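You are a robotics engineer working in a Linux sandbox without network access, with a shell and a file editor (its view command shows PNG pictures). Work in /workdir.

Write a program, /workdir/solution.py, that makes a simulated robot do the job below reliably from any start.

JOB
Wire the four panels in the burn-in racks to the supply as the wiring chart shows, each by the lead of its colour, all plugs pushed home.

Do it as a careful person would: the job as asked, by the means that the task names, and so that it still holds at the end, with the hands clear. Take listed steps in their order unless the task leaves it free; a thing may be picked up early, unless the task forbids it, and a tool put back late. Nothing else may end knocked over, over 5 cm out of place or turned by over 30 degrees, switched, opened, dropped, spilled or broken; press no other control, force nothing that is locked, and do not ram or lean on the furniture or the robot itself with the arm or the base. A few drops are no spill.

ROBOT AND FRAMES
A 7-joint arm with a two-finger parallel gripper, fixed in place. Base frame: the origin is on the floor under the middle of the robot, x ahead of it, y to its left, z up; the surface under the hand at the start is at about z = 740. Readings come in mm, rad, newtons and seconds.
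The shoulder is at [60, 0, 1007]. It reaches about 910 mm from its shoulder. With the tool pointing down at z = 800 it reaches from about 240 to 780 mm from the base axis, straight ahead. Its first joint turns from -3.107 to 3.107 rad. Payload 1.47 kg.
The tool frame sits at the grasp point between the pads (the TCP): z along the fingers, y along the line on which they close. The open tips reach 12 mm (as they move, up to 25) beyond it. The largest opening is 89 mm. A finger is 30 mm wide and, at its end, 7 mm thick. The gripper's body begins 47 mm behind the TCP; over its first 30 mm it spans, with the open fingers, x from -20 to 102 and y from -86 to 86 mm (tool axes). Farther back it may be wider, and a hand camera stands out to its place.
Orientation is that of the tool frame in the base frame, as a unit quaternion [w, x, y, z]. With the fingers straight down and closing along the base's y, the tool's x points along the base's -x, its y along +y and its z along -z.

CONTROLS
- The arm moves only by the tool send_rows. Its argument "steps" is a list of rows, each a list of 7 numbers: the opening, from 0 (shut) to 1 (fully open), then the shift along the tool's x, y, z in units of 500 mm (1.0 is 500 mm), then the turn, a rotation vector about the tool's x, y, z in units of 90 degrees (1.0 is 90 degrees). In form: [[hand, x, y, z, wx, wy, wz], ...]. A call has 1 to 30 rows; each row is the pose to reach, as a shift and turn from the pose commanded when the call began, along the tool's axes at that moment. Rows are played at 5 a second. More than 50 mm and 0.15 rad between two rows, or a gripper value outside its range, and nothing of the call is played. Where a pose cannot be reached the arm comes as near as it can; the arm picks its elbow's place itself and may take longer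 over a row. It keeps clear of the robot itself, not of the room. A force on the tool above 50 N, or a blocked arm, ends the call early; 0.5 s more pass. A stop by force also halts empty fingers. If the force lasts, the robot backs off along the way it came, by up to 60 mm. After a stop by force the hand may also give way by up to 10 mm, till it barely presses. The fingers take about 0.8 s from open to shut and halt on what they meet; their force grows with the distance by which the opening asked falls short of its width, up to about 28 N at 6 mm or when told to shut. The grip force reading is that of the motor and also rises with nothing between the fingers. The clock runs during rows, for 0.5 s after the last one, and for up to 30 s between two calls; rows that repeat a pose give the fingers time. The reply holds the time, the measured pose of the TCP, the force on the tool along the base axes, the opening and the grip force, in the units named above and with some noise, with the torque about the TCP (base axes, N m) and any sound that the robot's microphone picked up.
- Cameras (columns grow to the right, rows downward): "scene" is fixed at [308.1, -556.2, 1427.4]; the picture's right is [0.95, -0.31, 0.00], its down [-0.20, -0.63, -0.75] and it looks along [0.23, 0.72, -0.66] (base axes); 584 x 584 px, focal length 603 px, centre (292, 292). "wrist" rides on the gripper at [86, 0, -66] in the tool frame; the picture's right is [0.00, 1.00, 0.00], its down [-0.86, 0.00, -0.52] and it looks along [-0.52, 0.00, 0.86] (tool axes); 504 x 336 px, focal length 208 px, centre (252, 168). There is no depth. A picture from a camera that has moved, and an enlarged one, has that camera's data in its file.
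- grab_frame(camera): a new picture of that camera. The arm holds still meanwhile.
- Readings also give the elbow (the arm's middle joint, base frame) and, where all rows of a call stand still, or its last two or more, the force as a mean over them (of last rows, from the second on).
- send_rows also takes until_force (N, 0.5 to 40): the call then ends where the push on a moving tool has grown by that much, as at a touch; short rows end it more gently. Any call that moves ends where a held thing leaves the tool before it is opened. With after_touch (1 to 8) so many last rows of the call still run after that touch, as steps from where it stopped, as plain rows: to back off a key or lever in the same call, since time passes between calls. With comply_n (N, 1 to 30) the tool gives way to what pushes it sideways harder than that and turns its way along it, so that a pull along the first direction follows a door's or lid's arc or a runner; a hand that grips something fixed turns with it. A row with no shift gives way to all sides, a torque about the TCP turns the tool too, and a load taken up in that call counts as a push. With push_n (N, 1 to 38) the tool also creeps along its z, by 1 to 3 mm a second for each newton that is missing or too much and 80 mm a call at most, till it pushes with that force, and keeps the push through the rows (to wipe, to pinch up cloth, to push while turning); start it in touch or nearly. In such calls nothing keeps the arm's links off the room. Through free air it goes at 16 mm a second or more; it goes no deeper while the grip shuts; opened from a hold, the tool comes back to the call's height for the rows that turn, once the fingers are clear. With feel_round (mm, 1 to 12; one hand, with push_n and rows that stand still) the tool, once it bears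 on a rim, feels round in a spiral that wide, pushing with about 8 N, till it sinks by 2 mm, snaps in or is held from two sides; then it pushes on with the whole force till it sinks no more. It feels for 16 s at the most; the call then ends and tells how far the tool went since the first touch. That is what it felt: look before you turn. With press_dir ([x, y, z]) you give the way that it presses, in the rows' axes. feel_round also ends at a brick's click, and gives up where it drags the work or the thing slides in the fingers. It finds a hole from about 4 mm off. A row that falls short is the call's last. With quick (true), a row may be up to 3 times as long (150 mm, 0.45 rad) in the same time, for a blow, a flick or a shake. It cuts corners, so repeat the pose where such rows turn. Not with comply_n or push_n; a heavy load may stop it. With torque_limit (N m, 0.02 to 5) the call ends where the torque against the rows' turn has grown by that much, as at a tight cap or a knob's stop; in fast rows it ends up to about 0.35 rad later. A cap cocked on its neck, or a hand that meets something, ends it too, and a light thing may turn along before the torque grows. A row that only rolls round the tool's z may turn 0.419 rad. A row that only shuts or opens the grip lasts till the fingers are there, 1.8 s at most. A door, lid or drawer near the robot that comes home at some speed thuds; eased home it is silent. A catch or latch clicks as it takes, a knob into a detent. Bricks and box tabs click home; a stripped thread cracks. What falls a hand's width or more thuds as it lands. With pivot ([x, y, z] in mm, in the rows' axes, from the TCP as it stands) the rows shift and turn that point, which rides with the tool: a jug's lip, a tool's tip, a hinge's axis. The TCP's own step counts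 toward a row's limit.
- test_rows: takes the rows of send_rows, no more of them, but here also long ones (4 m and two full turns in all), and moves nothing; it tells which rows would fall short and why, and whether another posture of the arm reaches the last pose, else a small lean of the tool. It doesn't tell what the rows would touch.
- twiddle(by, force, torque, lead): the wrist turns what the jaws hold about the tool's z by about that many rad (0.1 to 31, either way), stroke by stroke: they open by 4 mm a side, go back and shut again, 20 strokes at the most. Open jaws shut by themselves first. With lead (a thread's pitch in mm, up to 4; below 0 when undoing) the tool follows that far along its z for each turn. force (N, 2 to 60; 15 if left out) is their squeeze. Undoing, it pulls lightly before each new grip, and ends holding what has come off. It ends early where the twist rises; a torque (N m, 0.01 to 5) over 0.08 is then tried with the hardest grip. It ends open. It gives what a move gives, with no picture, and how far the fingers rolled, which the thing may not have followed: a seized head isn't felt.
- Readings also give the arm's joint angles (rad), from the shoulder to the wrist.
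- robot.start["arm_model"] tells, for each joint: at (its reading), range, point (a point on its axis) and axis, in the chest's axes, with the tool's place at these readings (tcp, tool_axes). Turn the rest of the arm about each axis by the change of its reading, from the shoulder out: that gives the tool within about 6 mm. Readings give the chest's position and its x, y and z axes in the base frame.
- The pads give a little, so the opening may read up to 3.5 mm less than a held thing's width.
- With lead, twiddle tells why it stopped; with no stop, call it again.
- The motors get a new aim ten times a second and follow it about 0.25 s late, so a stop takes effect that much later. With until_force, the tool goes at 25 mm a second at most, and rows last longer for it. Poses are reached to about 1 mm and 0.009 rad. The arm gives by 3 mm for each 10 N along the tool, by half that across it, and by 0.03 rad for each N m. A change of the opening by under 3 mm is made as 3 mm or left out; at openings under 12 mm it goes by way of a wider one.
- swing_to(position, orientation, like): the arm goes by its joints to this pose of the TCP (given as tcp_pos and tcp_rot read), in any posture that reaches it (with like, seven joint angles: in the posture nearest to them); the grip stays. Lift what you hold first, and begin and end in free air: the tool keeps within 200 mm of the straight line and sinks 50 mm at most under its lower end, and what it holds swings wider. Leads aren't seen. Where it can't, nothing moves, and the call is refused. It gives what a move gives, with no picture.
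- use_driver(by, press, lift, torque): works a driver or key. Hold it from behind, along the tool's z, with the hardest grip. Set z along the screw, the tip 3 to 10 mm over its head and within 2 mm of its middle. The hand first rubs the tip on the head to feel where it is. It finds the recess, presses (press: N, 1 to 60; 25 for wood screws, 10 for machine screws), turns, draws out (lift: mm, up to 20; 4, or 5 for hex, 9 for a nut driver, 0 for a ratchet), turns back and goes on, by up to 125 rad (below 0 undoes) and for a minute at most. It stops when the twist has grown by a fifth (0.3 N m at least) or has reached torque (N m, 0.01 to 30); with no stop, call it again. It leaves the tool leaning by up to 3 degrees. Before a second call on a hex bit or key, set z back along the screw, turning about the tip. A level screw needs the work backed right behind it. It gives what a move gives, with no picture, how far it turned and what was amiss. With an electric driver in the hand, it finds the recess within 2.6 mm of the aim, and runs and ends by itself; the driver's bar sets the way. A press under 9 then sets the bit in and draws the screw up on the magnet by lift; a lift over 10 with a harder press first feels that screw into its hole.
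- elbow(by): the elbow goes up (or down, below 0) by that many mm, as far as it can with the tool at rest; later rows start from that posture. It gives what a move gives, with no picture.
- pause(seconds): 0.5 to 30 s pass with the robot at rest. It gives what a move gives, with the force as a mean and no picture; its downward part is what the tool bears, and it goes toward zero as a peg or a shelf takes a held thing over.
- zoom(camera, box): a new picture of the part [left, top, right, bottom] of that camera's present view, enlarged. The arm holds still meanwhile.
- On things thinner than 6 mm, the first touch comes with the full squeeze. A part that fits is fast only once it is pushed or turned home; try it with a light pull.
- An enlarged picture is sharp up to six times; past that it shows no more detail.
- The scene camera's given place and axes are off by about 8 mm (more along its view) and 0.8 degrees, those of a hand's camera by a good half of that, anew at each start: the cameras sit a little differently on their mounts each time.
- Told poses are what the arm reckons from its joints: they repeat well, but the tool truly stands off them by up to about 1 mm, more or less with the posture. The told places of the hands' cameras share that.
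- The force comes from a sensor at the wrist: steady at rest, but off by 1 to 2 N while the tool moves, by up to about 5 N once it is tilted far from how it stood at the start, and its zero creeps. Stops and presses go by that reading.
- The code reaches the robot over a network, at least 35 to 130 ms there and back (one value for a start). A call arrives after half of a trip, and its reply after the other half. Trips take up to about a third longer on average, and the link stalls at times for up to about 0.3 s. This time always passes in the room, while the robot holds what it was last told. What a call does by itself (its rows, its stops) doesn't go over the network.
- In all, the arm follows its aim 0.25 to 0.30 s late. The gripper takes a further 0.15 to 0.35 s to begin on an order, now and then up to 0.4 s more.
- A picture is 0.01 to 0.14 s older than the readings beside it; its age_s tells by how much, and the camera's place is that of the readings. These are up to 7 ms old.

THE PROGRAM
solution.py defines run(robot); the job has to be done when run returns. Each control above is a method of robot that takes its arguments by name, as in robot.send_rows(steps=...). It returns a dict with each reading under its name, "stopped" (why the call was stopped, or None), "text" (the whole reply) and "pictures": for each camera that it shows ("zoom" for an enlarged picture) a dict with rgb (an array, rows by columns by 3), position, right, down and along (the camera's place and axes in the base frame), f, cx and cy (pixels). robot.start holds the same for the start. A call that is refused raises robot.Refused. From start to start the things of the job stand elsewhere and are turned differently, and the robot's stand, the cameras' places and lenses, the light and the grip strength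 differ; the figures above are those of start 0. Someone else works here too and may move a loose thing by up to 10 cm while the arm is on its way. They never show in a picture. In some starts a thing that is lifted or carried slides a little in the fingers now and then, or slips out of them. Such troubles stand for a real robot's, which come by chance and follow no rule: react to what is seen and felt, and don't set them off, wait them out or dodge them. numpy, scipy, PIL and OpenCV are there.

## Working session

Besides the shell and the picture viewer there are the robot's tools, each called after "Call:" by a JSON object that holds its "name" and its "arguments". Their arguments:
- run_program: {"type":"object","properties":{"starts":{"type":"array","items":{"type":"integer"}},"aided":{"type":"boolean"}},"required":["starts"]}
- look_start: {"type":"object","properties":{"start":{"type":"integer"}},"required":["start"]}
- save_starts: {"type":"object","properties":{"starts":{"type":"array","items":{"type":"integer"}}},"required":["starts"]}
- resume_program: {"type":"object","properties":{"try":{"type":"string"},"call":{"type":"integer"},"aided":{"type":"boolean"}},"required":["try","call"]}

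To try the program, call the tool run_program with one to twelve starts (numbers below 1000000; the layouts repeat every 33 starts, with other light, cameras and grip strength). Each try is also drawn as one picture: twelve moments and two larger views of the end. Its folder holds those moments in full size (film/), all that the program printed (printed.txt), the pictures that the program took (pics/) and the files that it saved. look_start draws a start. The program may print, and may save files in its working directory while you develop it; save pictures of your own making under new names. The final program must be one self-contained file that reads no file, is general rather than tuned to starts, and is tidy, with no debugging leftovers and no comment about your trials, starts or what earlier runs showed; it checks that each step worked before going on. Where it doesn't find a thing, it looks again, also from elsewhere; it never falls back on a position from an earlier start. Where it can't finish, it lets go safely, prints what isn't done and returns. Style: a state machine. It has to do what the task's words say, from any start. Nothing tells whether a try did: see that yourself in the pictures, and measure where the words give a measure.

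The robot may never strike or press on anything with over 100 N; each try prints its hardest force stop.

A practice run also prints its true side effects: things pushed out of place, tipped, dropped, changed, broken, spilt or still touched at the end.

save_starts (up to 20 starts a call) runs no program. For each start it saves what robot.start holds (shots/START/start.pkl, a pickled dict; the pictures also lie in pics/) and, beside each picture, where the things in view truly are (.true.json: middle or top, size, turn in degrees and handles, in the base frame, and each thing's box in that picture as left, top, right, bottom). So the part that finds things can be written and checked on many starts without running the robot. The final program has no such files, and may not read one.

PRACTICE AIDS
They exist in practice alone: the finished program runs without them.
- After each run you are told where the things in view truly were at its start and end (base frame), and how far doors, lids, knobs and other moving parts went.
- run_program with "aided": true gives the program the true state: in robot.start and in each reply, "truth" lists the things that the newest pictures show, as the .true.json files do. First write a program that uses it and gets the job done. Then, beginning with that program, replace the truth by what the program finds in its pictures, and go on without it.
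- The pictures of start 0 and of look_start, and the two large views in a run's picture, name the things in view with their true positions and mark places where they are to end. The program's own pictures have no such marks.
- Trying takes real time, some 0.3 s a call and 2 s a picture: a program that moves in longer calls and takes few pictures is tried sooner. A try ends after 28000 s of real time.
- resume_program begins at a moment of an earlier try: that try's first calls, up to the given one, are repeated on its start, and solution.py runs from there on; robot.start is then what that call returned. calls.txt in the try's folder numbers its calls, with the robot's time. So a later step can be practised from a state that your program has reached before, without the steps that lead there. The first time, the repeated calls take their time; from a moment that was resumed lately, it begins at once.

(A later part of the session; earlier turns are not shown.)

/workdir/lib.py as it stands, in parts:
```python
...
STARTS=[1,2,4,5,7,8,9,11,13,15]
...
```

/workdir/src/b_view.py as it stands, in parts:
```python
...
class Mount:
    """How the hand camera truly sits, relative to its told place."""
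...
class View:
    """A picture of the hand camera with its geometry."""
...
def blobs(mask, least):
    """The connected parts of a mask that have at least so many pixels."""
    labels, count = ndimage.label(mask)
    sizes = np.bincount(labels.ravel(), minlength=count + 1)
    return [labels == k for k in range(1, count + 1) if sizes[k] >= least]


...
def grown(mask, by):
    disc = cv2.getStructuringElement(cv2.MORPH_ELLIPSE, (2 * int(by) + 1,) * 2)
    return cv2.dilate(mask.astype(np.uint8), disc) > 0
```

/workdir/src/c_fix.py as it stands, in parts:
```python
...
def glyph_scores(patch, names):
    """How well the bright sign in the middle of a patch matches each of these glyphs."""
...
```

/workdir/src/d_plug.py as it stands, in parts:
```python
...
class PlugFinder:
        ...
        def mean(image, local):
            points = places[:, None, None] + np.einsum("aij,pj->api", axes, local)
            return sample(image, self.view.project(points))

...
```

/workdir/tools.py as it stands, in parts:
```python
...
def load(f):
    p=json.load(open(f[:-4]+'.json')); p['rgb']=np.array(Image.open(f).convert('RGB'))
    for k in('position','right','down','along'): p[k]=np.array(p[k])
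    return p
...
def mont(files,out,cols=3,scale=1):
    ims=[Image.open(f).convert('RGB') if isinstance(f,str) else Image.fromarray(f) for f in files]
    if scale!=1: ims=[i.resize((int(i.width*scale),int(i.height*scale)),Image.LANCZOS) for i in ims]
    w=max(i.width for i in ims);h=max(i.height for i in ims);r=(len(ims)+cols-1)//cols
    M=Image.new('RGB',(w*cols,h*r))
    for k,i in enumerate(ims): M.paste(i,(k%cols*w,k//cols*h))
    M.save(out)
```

```bash
cd /workdir; ls; wc -l src/*; cat src/a_head.py src/b_view.py
```

```text
ba0.py
dev.py
geo0.py
kin.py
lib.py
pics
runs
shots
show.py
solution.py
src
start0
t1.py
t2.py
t3.py
t4.py
t5.py
tools.py
v
   86 src/a_head.py
   89 src/b_view.py
  146 src/c_fix.py
  139 src/d_plug.py
  460 total
"""Wire the four burn-in panels to the supply as the wiring chart shows.

The hand camera finds the sockets (and, from them, its own place on the hand) and
reads the chart and the labels. Then each plug is picked up, measured in the fingers
and felt into its socket; at the end every plug is checked by sight.
Lengths are in mm and angles in degrees, but for the joints (rad).
"""
import itertools
from dataclasses import dataclass

import cv2
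import numpy as np
from scipy import ndimage
from scipy.optimize import least_squares, linear_sum_assignment
from scipy.spatial.transform import Rotation

TABLE = 740.0
UP = np.array([0.0, 0.0, 1.0])
COLOURS = ("red", "yellow", "blue", "white")


class Trouble(Exception):
    """A step did not work out."""


# ---------------------------------------------------------------- geometry

def unit(v):
    return np.asarray(v, float) / np.linalg.norm(v)


def heading(yaw):
    return np.array([np.cos(np.radians(yaw)), np.sin(np.radians(yaw)), 0.0])


def yaw_of(v):
    return float(np.degrees(np.arctan2(v[1], v[0])))


def turn(axis, angle):
    return Rotation.from_rotvec(np.radians(angle) * np.asarray(axis, float)).as_matrix()


def rotvec(matrix):
    return Rotation.from_matrix(matrix).as_rotvec()


def frame(forward, top):
    """Axes (forward, left, top) as columns."""
    return np.stack([forward, np.cross(top, forward), top], axis=1)


def hand(yaw, tilt):
    """Tool axes with the camera's side toward yaw and the fingers leaning that way by tilt."""
    return turn(UP, yaw) @ turn([0, 1, 0], -tilt) @ np.diag([1.0, -1.0, -1.0])


def grid(*ranges):
    return np.array(list(itertools.product(*ranges)), float)


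@dataclass
class Pose:
    at: np.ndarray
    axes: np.ndarray

    def __matmul__(self, other):
        return Pose(self.point(other.at), self.axes @ other.axes)

    def point(self, local):
        return self.at + np.asarray(local, float) @ self.axes.T

    def local(self, point):
        return (np.asarray(point, float) - self.at) @ self.axes

    def inverse(self):
        return Pose(-self.at @ self.axes, self.axes.T)

    def shifted(self, by):
        return Pose(self.at + by, self.axes)

    def toward(self, other, share):
        swing = Rotation.from_rotvec(share * rotvec(other.axes @ self.axes.T)).as_matrix()
        return Pose(self.at + share * (other.at - self.at), swing @ self.axes)


# ---------------------------------------------------------------- pictures

CAMERA_ON_HAND = Pose(np.array([86.0, 0.0, -66.0]),
                      np.array([[0.0, -0.856, -0.517], [1.0, 0.0, 0.0], [0.0, -0.517, 0.856]]))
HUES = {"red": (2, 20), "yellow": (49, 20), "green": (152, 30), "blue": (220, 22)}


class Mount:
    """How the hand camera truly sits, relative to its told place."""

    def __init__(self):
        self.set(np.zeros(6))

    def set(self, values):
        self.error = Pose(np.array(values[:3]), Rotation.from_rotvec(np.radians(values[3:6])).as_matrix())


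class View:
    """A picture of the hand camera with its geometry."""

    def __init__(self, picture, mount):
        self.rgb = np.asarray(picture["rgb"], np.float32)
        axes = np.stack([picture[k] for k in ("right", "down", "along")], axis=1)
        self.told = Pose(np.asarray(picture["position"], float), axes)
        self.mount = mount
        self.f = float(picture["f"])
        self.centre = np.array([picture["cx"], picture["cy"]], float) - 0.5

    @property
    def eye(self):
        return self.told @ self.mount.error

    def project(self, points):
        local = self.eye.local(points)
        return self.centre + self.f * local[..., :2] / np.maximum(local[..., 2:], 1.0)

    def sees(self, points, margin=0):
        uv = self.project(points)
        return np.all((uv >= margin) & (uv < np.array(self.rgb.shape[1::-1]) - margin), axis=-1)

    def on_level(self, uv, z):
        eye, flat = self.eye, (np.asarray(uv, float) - self.centre) / self.f
        rays = np.concatenate([flat, np.ones_like(flat[..., :1])], axis=-1) @ eye.axes.T
        return eye.at + rays * (z - eye.at[2]) / np.minimum(rays[..., 2:], -1e-3)

    def pixels_per_mm(self, point):
        return self.f / self.eye.local(point)[2]


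def sample(image, uv):
    """The image's values at these pixel places."""
    rows = np.ascontiguousarray(uv, np.float32).reshape(-1, uv.shape[-2], 2)
    parts = [cv2.remap(image, rows[k:k + 30000], None, cv2.INTER_LINEAR, borderMode=cv2.BORDER_REPLICATE)
             for k in range(0, len(rows), 30000)]
    return np.concatenate(parts).reshape(uv.shape[:-1] + image.shape[2:])


def ramp(x, low, high):
    return np.clip((x - low) / (high - low), 0.0, 1.0).astype(np.float32)


def tone(rgb, name, grey=None):
    """How much each pixel is of that colour, 0 to 1; grey is the brightness of the bench."""
    hue, saturation, value = cv2.split(cv2.cvtColor(rgb + 2.0, cv2.COLOR_RGB2HSV))
    if name in HUES:
        middle, width = HUES[name]
        near = ramp(np.abs((hue - middle + 180) % 360 - 180), width + 4, width - 4)
        return near * ramp(saturation, 0.33, 0.52) * ramp(value, 14, 30)
    if name == "white":
        return ramp(value / grey, 1.15, 1.45) * ramp(saturation, 0.36, 0.26)
    return ramp(value / grey, 0.72, 0.48)


def blobs(mask, least):
    """The connected parts of a mask that have at least so many pixels."""
    labels, count = ndimage.label(mask)
    sizes = np.bincount(labels.ravel(), minlength=count + 1)
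    return [labels == k for k in range(1, count + 1) if sizes[k] >= least]


def middle_of(weights):
    return np.array(ndimage.center_of_mass(weights)[::-1])


def grown(mask, by):
    disc = cv2.getStructuringElement(cv2.MORPH_ELLIPSE, (2 * int(by) + 1,) * 2)
    return cv2.dilate(mask.astype(np.uint8), disc) > 0
```

```bash
cd /workdir; cat src/c_fix.py
```

```text
# ---------------------------------------------------------------- fixtures

SLOT_HEIGHT, SLOT_PITCH = 35.5, 82.0
HOLE_HEIGHT, HOLE_PITCH = 40.0, 48.0
GLYPHS = {
    "A": "..##.. ..##.. .####. .#..#. .####. ###### #....#",
    "B": "#####. ##..## ##..## #####. ##..## ##..## #####.",
    "C": ".####. ##..## ##.... ##.... ##.... ##..## .####.",
    "D": "####.. ##.### ##..## ##..## ##..## ##.### ####..",
    "1": ".###.. ####.. ..##.. ..##.. ..##.. ..##.. ######",
    "2": ".####. ##..## ....## ...##. .###.. ##.... ######",
    "3": ".####. ##..## ....## ..###. ....## ##..## .####.",
    "4": "...##. ..###. .####. .#.##. ##.##. ###### ...##.",
}


def find_racks(view):
    """Rough middles of the racks: pairs of red socket blocks on green boards."""
    boards = tone(view.rgb, "green") > 0.5
    blocks = [view.on_level(middle_of(blob), TABLE + SLOT_HEIGHT - 5)
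              for blob in blobs(grown(tone(view.rgb, "red") > 0.5, 1), 16)
              if (grown(blob, 3) & boards).sum() > 0.12 * blob.sum()]
    return [(a + b) / 2 for a, b in itertools.combinations(blocks, 2)
            if abs(np.linalg.norm(a - b) - SLOT_PITCH) < 12 and abs(a[0] - b[0]) < 40]


def find_slots(view, near):
    """Pixel places of a rack's two slots, the left one first, or None."""
    red = tone(view.rgb, "red") > 0.5
    redness = view.rgb[..., 0] - view.rgb[..., 1:].mean(axis=2)
    found = []
    for blob in blobs(ndimage.binary_fill_holes(red) & ~red, 20):
        inner = grown(blob, 2)
        rim = np.median(redness[grown(inner, 1) & ~inner])
        uv = middle_of(ramp(redness / max(rim, 1.0), 0.8, 0.2) * inner)
        outline = view.on_level(np.argwhere(blob)[:, ::-1], TABLE + SLOT_HEIGHT)[:, :2]
        short, long = sorted(cv2.minAreaRect(outline.astype(np.float32))[1])
        place = view.on_level(uv, TABLE + SLOT_HEIGHT)
        if 3.5 < short < 9.5 and 9 < long < 16 and np.linalg.norm(place - near) < 110:
            found.append((place, uv))
    found.sort(key=lambda item: -item[0][1])
    for a, b in itertools.combinations(found, 2):
        if abs(np.linalg.norm(a[0] - b[0]) - SLOT_PITCH) < 7:
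            return np.array([a[1], b[1]])
    return None


def find_holes(view):
    """Pixel places of the supply's four round sockets, from left to right, or None."""
    bright = view.rgb.mean(axis=2)
    share = bright / (ndimage.grey_closing(bright, size=(45, 45)) + 1)
    found = []
    for blob in blobs(ndimage.binary_fill_holes(share < 0.65), 60):
        outline = max(cv2.findContours(blob.astype(np.uint8), cv2.RETR_EXTERNAL, cv2.CHAIN_APPROX_NONE)[0], key=len)
        if len(outline) < 12 or blob.sum() > 2500:
            continue
        wide, high = cv2.fitEllipse(outline)[1]
        if abs(np.pi * (wide + 1) * (high + 1) / 4 / blob.sum() - 1) < 0.07:
            core = ndimage.binary_erosion(blob, iterations=2)
            uv = middle_of(np.maximum(ramp(share, 0.85, 0.45) * grown(blob, 2), core))
            found.append((view.on_level(uv, TABLE + HOLE_HEIGHT), uv))
    found.sort(key=lambda item: -item[0][1])
    for four in itertools.combinations(found[:20], 4):
        steps = np.diff([place for place, _ in four], axis=0)
        if np.abs(steps - steps.mean(axis=0)).max() < 2.5 and abs(np.linalg.norm(steps[1]) - HOLE_PITCH) < 6:
            return np.array([uv for _, uv in four])
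    return None


def triangulate(mount, sightings, heights):
    """Fit the camera's mount and the sockets' places to all sightings: (view, socket numbers, pixels)."""
    places = np.zeros((len(heights), 3))
    for view, numbers, uv in sightings:
        places[numbers] = view.on_level(uv, TABLE + heights[numbers[0]])

    def misses(x):
        mount.set(x[:6])
        points = x[6:].reshape(-1, 3)
        seen = [(view.project(points[numbers]) - uv).ravel() / view.pixels_per_mm(points[numbers[0]])
                for view, numbers, uv in sightings]
        level = (points[:, 2] - TABLE - heights) / 6
        gaps = np.linalg.norm(points[[0, 2, 4]] - points[[1, 3, 7]], axis=1)
        spacing = gaps - [SLOT_PITCH, SLOT_PITCH, 3 * HOLE_PITCH]
        return np.concatenate(seen + [x[:3] / 25, x[3:6] / 3, level, spacing])

    fit = least_squares(misses, np.r_[np.zeros(6), places.ravel()], loss="soft_l1", f_scale=0.5)
    return fit.x[6:].reshape(-1, 3), float(np.sqrt(np.mean(misses(fit.x) ** 2)))


def glyph_scores(patch, names):
    """How well the bright sign in the middle of a patch matches each of these glyphs."""
    patch = cv2.normalize(patch, None, 0, 255, cv2.NORM_MINMAX).astype(np.uint8)
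    mask = cv2.threshold(patch, 0, 1, cv2.THRESH_BINARY + cv2.THRESH_OTSU)[1]
    inside = [blob for blob in blobs(mask, 0.015 * mask.size) if blob.sum() == blob[1:-1, 1:-1].sum()]
    if not inside:
        return np.zeros(len(names))
    sign = max(inside, key=np.sum)
    sign = sign[ndimage.find_objects(sign.astype(int))[0]].astype(np.float32)
    sign = cv2.resize(sign, (6, 7), interpolation=cv2.INTER_AREA).ravel()
    shapes = [[cell == "#" for cell in GLYPHS[name].replace(" ", "")] for name in names]
    return np.nan_to_num([np.corrcoef(sign, shape)[0, 1] for shape in shapes])


def label_scores(view, centre, right, up, names, dark=False):
    """Glyph scores of a label that spans centre +- right and +- up."""
    across, down = np.meshgrid(np.linspace(-1, 1, 72), np.linspace(-1, 1, 72))
    points = centre + across[..., None] * right - down[..., None] * up
    if not view.sees(centre, 8):
        return np.zeros(len(names))
    return glyph_scores(sample(view.rgb, view.project(points)).mean(axis=2) * (-1 if dark else 1), names)


def assign(scores, names):
    """Give each of four signs its own name; None where the signs leave a doubt."""
    scores = np.asarray(scores)
    rows, columns = linear_sum_assignment(-scores)
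    best = scores[rows, columns]
    return [names[k] for k in columns] if np.sort(best)[1] > 0.55 else None


def read_chart(view):
    """The chart's rows as (panel, colour, channel), or None."""
    value = view.rgb.max(axis=2)
    dark = value < 0.5 * np.percentile(value, 85)
    solid = ndimage.binary_opening(ndimage.binary_fill_holes(dark), np.ones((19, 19)))
    tiles = []
    for blob in blobs(solid, 400):
        x, y, wide, high = cv2.boundingRect(blob.astype(np.uint8))
        surround = grown(blob, 6) & ~grown(blob, 3)
        if 0.7 < wide / high < 1.7 and blob.sum() > 0.7 * wide * high and dark[surround].mean() < 0.25:
            patch = np.where(blob, value, np.percentile(value[blob], 20))[y:y + high, x:x + wide]
            patch = cv2.resize(patch.astype(np.float32), (72, 72))
            if glyph_scores(patch, GLYPHS).max() > 0.5:
                tiles.append((middle_of(blob), patch))
    if len(tiles) != 8:
        return None
    tiles.sort(key=lambda tile: tile[0][0])
    left, right = (sorted(side, key=lambda tile: tile[0][1]) for side in (tiles[:4], tiles[4:]))
    panels = assign([glyph_scores(patch, "ABCD") for _, patch in left], "ABCD")
    channels = assign([glyph_scores(patch, "1234") for _, patch in right], "1234")
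    bars = np.array([np.linspace(a[0], b[0], 30)[6:-6] for a, b in zip(left, right)])
    tones = np.array([sample(tone(view.rgb, name), bars).mean(axis=1) for name in COLOURS[:3]]).T
    colours = assign(np.c_[tones, 1 - tones.max(axis=1)], COLOURS)
    return list(zip(panels, colours, channels)) if panels and colours and channels else None
```

```bash
cd /workdir; cat src/d_plug.py; cat lib.py kin.py dev.py
```

```text
# ---------------------------------------------------------------- plugs
# A plug's frame sits in the middle of its body: x toward the tip, y across its width.

def ring(radius, corners=8):
    angles = (np.arange(corners) + 0.5) * 2 * np.pi / corners
    return radius * np.stack([np.cos(angles), np.sin(angles)], axis=1)


def rounded_box(half_width, half_height, corner):
    return np.concatenate([grid([-half_width, half_width], [corner - half_height, half_height - corner]),
                           grid([corner - half_width, half_width - corner], [-half_height, half_height])])


def solid_between(*sections):
    """Corner points of a solid through these sections, each (x, outline in y and z)."""
    return np.array([[x, y, z] for x, outline in sections for y, z in outline])


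@dataclass
class Shape:
    name: str
    width: float
    half_length: float
    tip_length: float
    body: np.ndarray
    tip: np.ndarray
    sleeve: np.ndarray


ROUND = Shape("round", 12.0, 13.0, 10.0,
              solid_between((-13, ring(6.5)), (13, ring(6.5))),
              solid_between((13, ring(2.75)), (21, ring(2.75)), (23, ring(1.3))),
              solid_between((-13, ring(4.0)), (-22, ring(2.7))))
FLAT = Shape("flat", 15.0, 12.5, 8.0,
             solid_between((-12.5, rounded_box(6.8, 5.3, 0.4)), (-11.8, rounded_box(7.5, 6, 0.7)),
                           (11.8, rounded_box(7.5, 6, 0.7)), (12.5, rounded_box(6.8, 5.3, 0.4))),
             solid_between((12.5, rounded_box(5.5, 2.3, 0.2)), (20.5, rounded_box(5.5, 2.3, 0.2))),
             solid_between((-12.5, ring(4.0)), (-21.5, ring(2.7))))
AXIS_HEIGHT = 6.0


def outline_of(view, pose, corners, hidden_by=None):
    """Points along a part's outline in the picture: in the plug's frame, and their outward ways."""
    uv = view.project(pose.point(corners))
    hull = cv2.convexHull(uv.astype(np.float32), returnPoints=False).ravel()
    points, ways = [], []
    for a, b in zip(hull, np.roll(hull, -1)):
        count = int(round(np.linalg.norm(uv[b] - uv[a]) / view.pixels_per_mm(pose.at) / 1.5))
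        for share in (np.arange(count) + 0.5) / max(count, 1):
            points.append(corners[a] + share * (corners[b] - corners[a]))
            ways.append(unit((uv[b] - uv[a])[::-1] * [1, -1]))
    points, ways = np.reshape(points, (-1, 3)), np.reshape(ways, (-1, 2))
    if hidden_by is not None and len(points):
        cover = cv2.convexHull(view.project(pose.point(hidden_by)).astype(np.float32))
        margin = 0.5 * view.pixels_per_mm(pose.at)
        free = [cv2.pointPolygonTest(cover, (float(u), float(v)), True) < -margin
                for u, v in view.project(pose.point(points))]
        points, ways = points[free], ways[free]
    return points, ways


class PlugFinder:
    """Finds and measures plugs of one colour in one picture."""

    def __init__(self, view, colour):
        self.view = view
        rgb = cv2.GaussianBlur(view.rgb, (0, 0), 0.7)
        value = rgb.max(axis=2)
        plain = (value - rgb.min(axis=2) < 0.25 * value) & (value > 0.45 * np.percentile(value, 75))
        self.grey = float(np.median(value[plain])) if plain.any() else 100.0
        self.own = tone(rgb, colour, self.grey)
        self.dark = tone(rgb, "black", self.grey)
        self.root = np.sqrt(rgb / self.grey).astype(np.float32)

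    def likeness(self, places, axes):
        """How much the picture looks like a plug at each place, with each of these axes."""
        def mean(image, local):
            points = places[:, None, None] + np.einsum("aij,pj->api", axes, local)
            return sample(image, self.view.project(points))

        body = mean(self.own, grid(np.linspace(-9, 9, 5), [-3.5, 0, 3.5], [3.5])).mean(axis=-1)
        sleeve = mean(self.dark, grid([-16, -18.5], [0], [1])).mean(axis=-1)
        neck = mean(self.dark, grid([-18], [-8, 8], [0])).min(axis=-1)
        flanks = mean(self.own, grid([-8, 0, 8], [-12, 12], [0])).mean(axis=-1)
        lead = mean(self.own, grid([-26], [-4, -2, 0, 2, 4], [0])).max(axis=-1)
        return body ** 2 * sleeve * (1 - 0.5 * neck) * (1 - 0.5 * flanks) * (0.6 + 0.4 * lead)

    def candidates(self, height=TABLE + AXIS_HEIGHT):
        """Rough poses of the plugs that lie at that height, the likeliest first."""
        depth = cv2.distanceTransform((self.own > 0.4).astype(np.uint8), cv2.DIST_L2, 3)
        pixels = np.argwhere(depth > 1.5)[:, ::-1]
        places = self.view.on_level(pixels, height + 3.5) - 3.5 * UP
        scale = self.view.f / self.view.eye.local(places)[:, 2]
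        thickness = depth[pixels[:, 1], pixels[:, 0]] / scale
        places = places[(thickness > 3) & (thickness < 14)]
        if not len(places):
            return []
        places = places[np.unique(np.round(places[:, :2] / 2), axis=0, return_index=True)[1]]
        axes = np.array([turn(UP, yaw) for yaw in range(0, 360, 12)])
        scores = np.concatenate([self.likeness(places[k:k + 500], axes) for k in range(0, len(places), 500)])
        found = []
        while len(found) < 4 and scores.max() > 0.25:
            k, a = np.unravel_index(scores.argmax(), scores.shape)
            found.append(Pose(places[k], axes[a]))
            scores[np.linalg.norm(places - places[k], axis=1) < 20] = 0
        return found

    def fit(self, shape, pose, spread):
        """Move the pose till the plug's outline lies on the picture's edges.

        spread: how far it may be off, along and about its own axes. Returns the pose
        and the mean contrast along the outline.
        """
        chance = np.random.default_rng(0)
        spread, moved = np.array(spread, float), np.zeros(6)
        scale = self.view.pixels_per_mm(pose.at)
        best = pose
        for gap, shrink in ((1.6, 1), (1.1, 0.6), (0.8, 0.35), (0.5, 0.2), (0.35, 0.12), (0.3, 0.07), (0.3, 0.04)):
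            parts = [outline_of(self.view, best, shape.body),
                     outline_of(self.view, best, shape.tip, shape.body),
                     outline_of(self.view, best, shape.sleeve, shape.body)]
            points, ways = (np.concatenate(column) for column in zip(*parts))
            tries = moved + chance.normal(size=(500, 6)) * spread * shrink
            tries[0] = moved
            axes = pose.axes @ Rotation.from_rotvec(np.radians(tries[:, 3:])).as_matrix()
            places = pose.point(tries[:, :3])
            uv = self.view.project(places[:, None] + np.einsum("nij,pj->npi", axes, points))
            step = ways * max(gap * scale, 1.0)
            edges = np.linalg.norm(sample(self.root, uv - step) - sample(self.root, uv + step), axis=-1)
            contrast = (edges / (edges + 0.3)).mean(axis=1)
            inner = len(parts[0][0])
            filled = sample(self.own, uv[:, :inner] - ways[:inner] * 1.5 * scale).mean(axis=1)
            strain = ((tries / np.maximum(spread, 1e-6)) ** 2).sum(axis=1)
            order = np.argsort(-(contrast + 0.15 * filled - 0.002 * strain))
            moved = tries[order[:4]].mean(axis=0)
            best = pose @ Pose(moved[:3], Rotation.from_rotvec(np.radians(moved[3:])).as_matrix())
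        return best, float(contrast[order[0]])


import glob,pickle
import os
_here=os.path.dirname(os.path.abspath(__file__))
exec(compile(''.join(open(f).read() for f in sorted(glob.glob(_here+'/src/*.py'))),'all.py','exec'))
np.set_printoptions(precision=2,suppress=True,linewidth=190)
STARTS=[1,2,4,5,7,8,9,11,13,15]
def calib(S):
    m=Mount(); V=lambda t:[View(x,m) for x in S[:-1] if x['tag']==t]
    racks=sorted(find_racks(V('over')[0]),key=lambda r:-r[1]); si=[]
    for k,t in enumerate(('AB','CD')):
        for v in V(t):
            uv=find_slots(v,racks[k])
            if uv is None: print('  no slots',t)
            else: si.append((v,[2*k,2*k+1],uv))
    for v in V('supply'):
        uv=find_holes(v)
        if uv is None: print('  no holes')
        else: si.append((v,[4,5,6,7],uv))
    X,rms=triangulate(m,si,np.array([SLOT_HEIGHT]*4+[HOLE_HEIGHT]*4))
    return m,V,X,rms,racks
import numpy as np
from scipy.spatial.transform import Rotation as Rot
def quatR(q): return Rot.from_quat([q[1],q[2],q[3],q[0]]).as_matrix()
def Rquat(R):
    x,y,z,w=Rot.from_matrix(R).as_quat(); return [float(w),float(x),float(y),float(z)]
DOWN=np.diag([-1.,1,-1])
def Rx(a): return Rot.from_euler('x',a,degrees=True).as_matrix()
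def Rz(a): return Rot.from_euler('z',a,degrees=True).as_matrix()
def Ry(a): return Rot.from_euler('y',a,degrees=True).as_matrix()
def rod(a,t):
    K=np.array([[0,-a[2],a[1]],[a[2],0,-a[0]],[-a[1],a[0],0]]); return np.eye(3)+np.sin(t)*K+(1-np.cos(t))*K@K
class Kin:
    def __init__(s,start):
        m=start['arm_model']; C=np.array(start['chest axes']).T; o=np.array(start['chest position'])
        s.at=np.array(m['at']); s.lo,s.hi=np.array(m['range']).T
        s.pt=np.array(m['point'])@C.T+o; ax=np.array(m['axis'])@C.T; s.ax=ax/np.linalg.norm(ax,axis=1)[:,None]
        s.tcp=C@np.array(m['tcp'])+o; s.R0=Rot.from_matrix(C@np.array(m['tool_axes']).T).as_matrix()
    def fk(s,q):
        R=np.eye(3);t=np.zeros(3);P=[];A=[]
        for i in range(7):
            P.append(R@s.pt[i]+t);A.append(R@s.ax[i])
            r=rod(s.ax[i],q[i]-s.at[i]); t=t+R@(s.pt[i]-r@s.pt[i]); R=R@r
        return R@s.tcp+t,R@s.R0,np.array(P),np.array(A)
    def ik(s,p,R,q0,pref=None,it=60):
        q=np.array(q0,float)
        for k in range(it):
            c,Rc,P,A=s.fk(q)
            e=np.r_[(p-c)/300,Rot.from_matrix(R@Rc.T).as_rotvec()]
            J=np.vstack([np.cross(A,c-P).T/300,A.T])
            Ji=J.T@np.linalg.inv(J@J.T+1e-4*np.eye(6))
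            dq=Ji@e
            if pref is not None and k<it-10: dq+=(np.eye(7)-Ji@J)@(pref-q)*0.3
            dq*=min(1,0.4/max(1e-9,np.abs(dq).max()))
            q=np.clip(q+dq,s.lo+0.03,s.hi-0.03)
            if np.abs(dq).max()<1e-4: break
        return q,np.linalg.norm(e)
import pickle
np.set_printoptions(precision=2,suppress=True,linewidth=170)
def proj(p,X):
    d=np.asarray(X,float)-np.array(p['position']); z=d@np.array(p['along'])
    return np.stack([p['cx']+p['f']*(d@np.array(p['right']))/z,p['cy']+p['f']*(d@np.array(p['down']))/z],-1)
def rv(R): return Rot.from_matrix(R).as_rotvec()
class Arm:
    def __init__(s,robot):
        s.r=robot; s.upd(robot.start); s.g=s.d['gripper_width']/89; s.K=Kin(robot.start); s.cp=s.p.copy(); s.cR=s.R.copy(); s.shots=[]
    def upd(s,d):
        s.d=d; s.p=np.array(d['tcp_pos'],float); s.R=quatR(d['tcp_rot']); s.q=np.array(d['joint angles']); return d
    def rep(s,tag,p,R):
        d=s.d
        extra=[l for l in d['text'].split('\n') if l.split(':')[0] not in('clock','tcp_pos','tcp_rot','wrist_force','wrist_torque','gripper_width','grasp_force','joint angles','elbow','chest position','chest axes',"joints allow a turn about the tool's z of")]
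        if getattr(s,'quiet',0): return
        print(tag,np.round(p,1),'err',s.p-p,np.degrees(rv(s.R@R.T)),d['stopped'],'w',d['gripper_width'],d['grasp_force'],'F',d['wrist_force'],d['wrist_torque'],extra)
    def go(s,p,R=None,g=None,step=45,hold=0,**kw):
        if g is not None: s.g=g
        if R is None: R=s.cR
        p=np.array(p,float)
        dp=s.cR.T@(p-s.cp); w=rv(s.cR.T@R)
        n=int(max(1,np.ceil(np.linalg.norm(dp)/step),np.ceil(np.linalg.norm(w)/0.14)))
        rows=[[min(1,s.g),*(dp*k/n/500),*(w*k/n/(np.pi/2))] for k in list(range(1,n+1))+[n]*hold]
        d=s.upd(s.r.send_rows(steps=[[float(x) for x in r] for r in rows],**kw))
        s.rep('go',p,R)
        if d['stopped'] and 'row\'s line' in d['stopped']:
            e=p-s.cp; k=np.clip((s.p-s.cp)@e/(e@e),0,1); s.cp=s.cp+k*e
        elif d['stopped'] or 'push_n' in kw: s.cp,s.cR=s.p.copy(),s.R.copy()
        else: s.cp,s.cR=p,R
        return d
    def swing(s,p,R):
        p=np.array(p,float); best=None
        for j7 in(-2,0,2):
          for j5 in (-1,0,1):
            pref=np.array([np.arctan2(p[1],p[0]-60),0,0,1.2,j5,1.2,j7])
            q,e=s.K.ik(p,R,pref,pref)
            c=e*100+np.abs(q[2])+0.3*np.abs(q-s.q).sum()
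            if best is None or c<best[0]: best=(c,q)
        d=s.upd(s.r.swing_to(position=p.tolist(),orientation=Rquat(R),like=best[1].tolist()))
        s.cp,s.cR=p,R
        s.rep('swing',p,R)
    def cam(s):
        a=np.array([-0.517,0,0.856]); r=np.array([0,1.,0])
        return dict(position=s.p+s.R@[86,0,-66],along=s.R@a,right=s.R@r,down=s.R@np.cross(a,r),f=207.9,cx=252,cy=168)
    def shot(s,X=None,z=1,tag=''):
        if X is None: pic=s.r.grab_frame(camera='wrist')['pictures']['wrist']
        else:
            u,v=proj(s.cam(),X); w,h=504/z,336/z; l=np.clip(u-w/2,0,504-w); t=np.clip(v-h/2,0,336-h)
            pic=s.r.zoom(camera='wrist',box=[int(l),int(t),int(l)+int(w),int(t)+int(h)])['pictures']['zoom']
        pic=dict(pic,p=s.p.copy(),R=s.R.copy(),q=s.q.copy(),tag=tag,w=s.d['gripper_width']); s.shots.append(pic); return pic
    def scene(s,X,h=49,sc=None):
        sc=sc or s.r.start['pictures'].get('scene') or pickle.load(open('/workdir/shots/0/start.pkl','rb'))['pictures']['scene']
        u,v=proj(sc,X); u=np.clip(u,h,584-h); v=np.clip(v,h,584-h)
        s.r.zoom(camera='scene',box=[int(u-h),int(v-h),int(u+h),int(v+h)])
    def save(s): pickle.dump(s.shots,open('shots.pkl','wb'))
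def tool(yaw,tilt):
    """tool x points along yaw; tilt>0 leans the fingers toward +x (camera up)"""
    return Rz(yaw)@Ry(-tilt)@np.diag([1.,-1,-1])
def aim(X,dist,yaw,tilt):
    R=tool(yaw,tilt); c=np.array(X)-R@np.array([-0.517,0,0.856])*dist
    return c-R@np.array([86,0,-66.]),R
UP=np.array([0,0,1.])
def hdir(y): return np.array([np.cos(np.radians(y)),np.sin(np.radians(y)),0])
def pick(a,c,yaw,tilt,back,open_=28):
    f=hdir(yaw); R=tool(yaw,tilt); t=np.radians(abs(tilt))
    h=12*np.sin(t)+21*np.cos(t)+4
    p=np.array([c[0],c[1],740+h+0.8])-f*back
    a.swing(p+UP*70,R); a.go(p+UP*15,g=open_/89); a.shot(c,3,'pre'); a.go(p); a.go(p,g=0,hold=2); a.shot(c,3,'grip'); a.scene(c)
    # plug frame in tool
    P=np.stack([f,np.cross(UP,f),UP],1)
    held=(a.R.T@(np.array(c)-a.p),R.T@P)
    a.go(p+UP*40); a.shot(a.p+a.R@held[0],3,'lift')
    return held

def trial(a,home,R,f,off,tilt=(0,0,0),tip=None,**kw):
    a.quiet=1
    Rt=Rot.from_rotvec(np.radians(tilt)).as_matrix(); R2=Rt@R; h=tip+Rt@(home-tip)+off
    a.go(h-f*15,R2); a.go(h-f*15+(a.cp-a.p)*(np.linalg.norm(a.cp-a.p)>2),R2); a.cp=h-f*15
    a.go(h+f*3,until_force=3); t=a.p-home; t0=a.d['clock']; R0=a.R
    k=dict(push_n=20,feel_round=4,press_dir=(a.cR.T@f).tolist()); k.update(kw)
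    if k.get('pivot'): k['pivot']=(a.R.T@(tip+t+f*0-a.p)).tolist()
    d=a.go(a.cp,hold=2,**k)
    print('off',off,tilt,kw,'touch',t,'end',a.p-home,np.degrees(rv(a.R@R0.T)),'%.1fs'%(d['clock']-t0),d.get('heard'),(d['stopped'] or '')[17:50],d['wrist_force'])
    F=[]
    if (a.p-home)@f>-3:
      for i in range(4):
        d=a.go(a.cp-f*1.5,hold=2); F.append((round(float((a.p-home)@f),1),round(float(np.array(d['mean force'])@f),1),d.get('heard')))
      print('     pull',F)
    a.go(a.cp-f*15,step=8)
```

```bash
cd /workdir; cat t3.py; cat t5.py; cat tools.py; cat show.py; ls runs | head -50
```

```text
from lib import *
for s in STARTS:
    S=pickle.load(open(f'runs/010_start{s}/shots.pkl','rb'))
    m,V,X,rms,racks=calib(S)
    print(s,len(racks),'rms %.2f'%rms,m.error.at,np.degrees(rotvec(m.error.axes)),'A',X[0],'D',X[3],'sup',X[4:].mean(0),'yaws',np.array([yaw_of(X[0]-X[1]),yaw_of(X[2]-X[3]),yaw_of(X[4]-X[7])])-90, X[:4,2]-740,np.linalg.norm(X[[0,2,4]]-X[[1,3,7]],axis=1))
    ch=read_chart(V('chart')[0]); 
    left=unit((X[4]-X[7])*[1,1,0])
    sc=np.max([[label_scores(v,x+UP*28,-left*16,UP*14,'1234',True) for x in X[4:]] for v in V('supply')],0)
    pc=np.max([[label_scores(v,X[k]*[1,1,0]+[-98,-15,743.5],np.array([0,-18,0]),np.array([14,0,0]),'ABCD') for k in range(4)] for v in V('AB')+V('CD')],0)
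    print('   ',ch,assign(sc,'1234'),np.diag(sc),(sc-np.eye(4)*9).max(1),assign(pc,'ABCD'),np.diag(pc),(pc-np.eye(4)*9).max(1))
from lib import *
import time
for s in STARTS:
    if s==2: continue
    S=pickle.load(open(f'runs/010_start{s}/shots.pkl','rb')); T=S[-1]
    m,V,X,rms,racks=calib(S); print('start',s,read_chart(V('chart')[0]))
    for tag in ['scan']+[n for n in T if 'plug' in n]:
      line=''
      for v in V(tag):
        for col in COLOURS:
            if tag!='scan' and col not in tag: continue
            F=PlugFinder(v,col)
            for c in F.candidates():
                r=[F.fit(sh,c,[2.5,2,0,0,0,7]) for sh in (ROUND,FLAT)]; k=int(r[1][1]>r[0][1]); p=r[k][0]
                n=min((n for n in T if 'plug' in n and col in n),key=lambda n:np.linalg.norm(T[n]['centre']-p.at))
                e=p.local(T[n]['centre']); ok=('round','flat')[k] in n; lk=F.likeness(p.at[None],p.axes[None])[0,0]
                if tag=='scan' and ok and np.linalg.norm(e)<4: line+=' %s%s(%.1f,%.1f|%.2f %.2f %.2f)'%(n[0],col[0],e[0],e[1],r[k][1],r[1-k][1],lk)
                elif tag=='scan' or not ok or np.linalg.norm(e)>1.5 or r[k][1]-r[1-k][1]<0.08: print('   !!',tag,n,ok,p.at,e,'%.2f %.2f %.2f'%(r[k][1],r[1-k][1],lk))
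      if line: print(line)
import pickle,json,numpy as np,glob,os
from PIL import Image
def ray(p,u,v):
    return np.array(p['along'])+np.array(p['right'])*(u-p['cx'])/p['f']+np.array(p['down'])*(v-p['cy'])/p['f']
def bp(p,u,v,z):
    r=ray(p,u,v); o=np.array(p['position']); return o+r*(z-o[2])/r[2]
def proj(p,X):
    d=np.asarray(X,float)-np.array(p['position']); z=d@np.array(p['along'])
    return np.stack([p['cx']+p['f']*(d@np.array(p['right']))/z,p['cy']+p['f']*(d@np.array(p['down']))/z],-1)
def load(f):
    p=json.load(open(f[:-4]+'.json')); p['rgb']=np.array(Image.open(f).convert('RGB'))
    for k in('position','right','down','along'): p[k]=np.array(p[k])
    return p
def tri(obs):
    A=np.zeros((3,3));b=np.zeros(3)
    for p,u,v in obs:
        r=ray(p,u,v);r/=np.linalg.norm(r);M=np.eye(3)-np.outer(r,r);A+=M;b+=M@p['position']
    return np.linalg.solve(A,b)
def mont(files,out,cols=3,scale=1):
    ims=[Image.open(f).convert('RGB') if isinstance(f,str) else Image.fromarray(f) for f in files]
    if scale!=1: ims=[i.resize((int(i.width*scale),int(i.height*scale)),Image.LANCZOS) for i in ims]
    w=max(i.width for i in ims);h=max(i.height for i in ims);r=(len(ims)+cols-1)//cols
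    M=Image.new('RGB',(w*cols,h*r))
    for k,i in enumerate(ims): M.paste(i,(k%cols*w,k//cols*h))
    M.save(out)
import sys
from tools import *
d=sys.argv[1]; 
if not os.path.isdir(d): d=glob.glob(f'runs/{int(d):03d}_*')[0]
f=[x for x in sorted(glob.glob(d+'/pics/*.png')) if '/000_' not in x]
if len(sys.argv)>2: f=eval('f'+sys.argv[2]) if ':' in sys.argv[2] else [f[i] for i in eval(sys.argv[2])]
ims=[]
for x in f:
    i=Image.open(x).convert('RGB')
    if i.height>400: i=i.resize((336,336),Image.LANCZOS)
    a=np.array(i).astype(float); a=np.clip(a*min(2,200/np.percentile(a,98)),0,255).astype(np.uint8)
    import cv2; cv2.putText(a,os.path.basename(x)[:3],(4,16),0,0.5,(0,255,255)); ims.append(a)
rows=[];cur=[];W=1520
for a in ims:
    if sum(c.shape[1] for c in cur)+a.shape[1]>W: rows.append(cur);cur=[]
    cur.append(a)
rows.append(cur)
M=np.zeros((336*len(rows),W,3),np.uint8)
for r,c in enumerate(rows):
    x=0
    for a in c: M[r*336:r*336+a.shape[0],x:x+a.shape[1]]=a; x+=a.shape[1]
Image.fromarray(M).save('v/a.png'); print(len(f))
002_start1
003_start0
004_start0
005_start0
006_start0
007_start0
008_start0
009_start0
010_start1
010_start11
010_start13
010_start15
010_start2
010_start4
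010_start5
010_start7
010_start8
010_start9
```

View /workdir/start0/pics/000_scene.png

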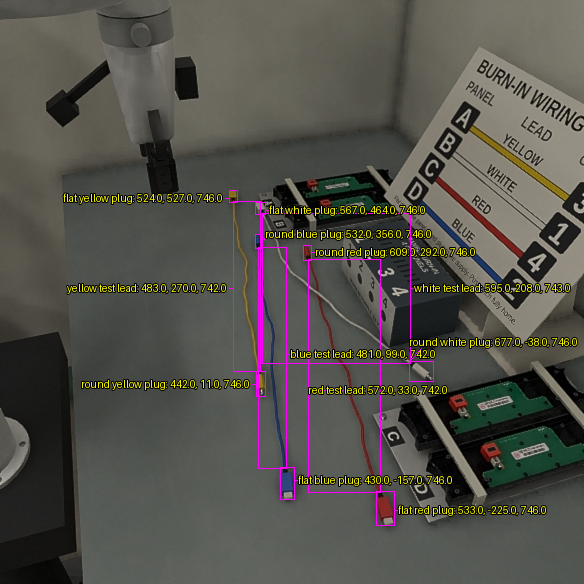

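```bash
cd /workdir; cat > t6.py <<'E'
from lib import *
from tools import mont
ims=[]
for s in STARTS[:6]:
    S=pickle.load(open(f'runs/010_start{s}/shots.pkl','rb'))
    v=[View(x,Mount()) for x in S[:-1] if x['tag']=='chart'][0]
    value = v.rgb.max(axis=2)
    dark = value < 0.5 * np.percentile(value, 85)
    solid = ndimage.binary_opening(ndimage.binary_fill_holes(dark), np.ones((19, 19)))
    im=np.clip(v.rgb*200/np.percentile(v.rgb,98),0,255).astype(np.uint8)
    im[solid&~ndimage.binary_erosion(solid)]=[0,255,0]; ims.append(im)
    for blob in blobs(solid, 400):
        x, y, wide, high = cv2.boundingRect(blob.astype(np.uint8))
        surround = grown(blob, 6) & ~grown(blob, 3)
        patch = np.where(blob, value, np.percentile(value[blob], 20))[y:y + high, x:x + wide]
        patch = cv2.resize(patch.astype(np.float32), (72, 72))
        if s==1: print(x,y,wide,high,blob.sum()/wide/high,dark[surround].mean(),glyph_scores(patch,GLYPHS))
mont(ims,'v/a.png')
E
python t6.py
```

```text
421 87 47 40 0.9670212765957447 0.0 [-0.14  0.45  0.2   0.16  0.    0.43  0.89  0.12]
150 89 47 40 0.9723404255319149 0.0051813471502590676 [ 0.83 -0.19 -0.14 -0.12  0.18  0.02 -0.2   0.43]
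417 135 45 37 0.9837837837837837 0.0 [ 0.18 -0.27 -0.16 -0.35  0.77  0.36  0.1   0.21]
153 137 46 38 0.982837528604119 0.00530035335689046 [-0.31  0.87  0.56  0.49 -0.16  0.24  0.6  -0.02]
413 180 45 35 0.9733333333333334 0.0 [ 0.42 -0.12 -0.11 -0.11 -0.24 -0.14 -0.    0.83]
156 182 45 36 0.9876543209876544 0.005474452554744526 [-0.2   0.49  0.89  0.44 -0.07  0.18  0.33  0.07]
0 185 504 151 0.5248344370860927 0.07573582196697774 [0. 0. 0. 0. 0. 0. 0. 0.]
159 225 44 34 0.9832887700534759 0.007575757575757576 [-0.3   0.62  0.56  0.85 -0.37  0.11  0.35 -0.18]
```

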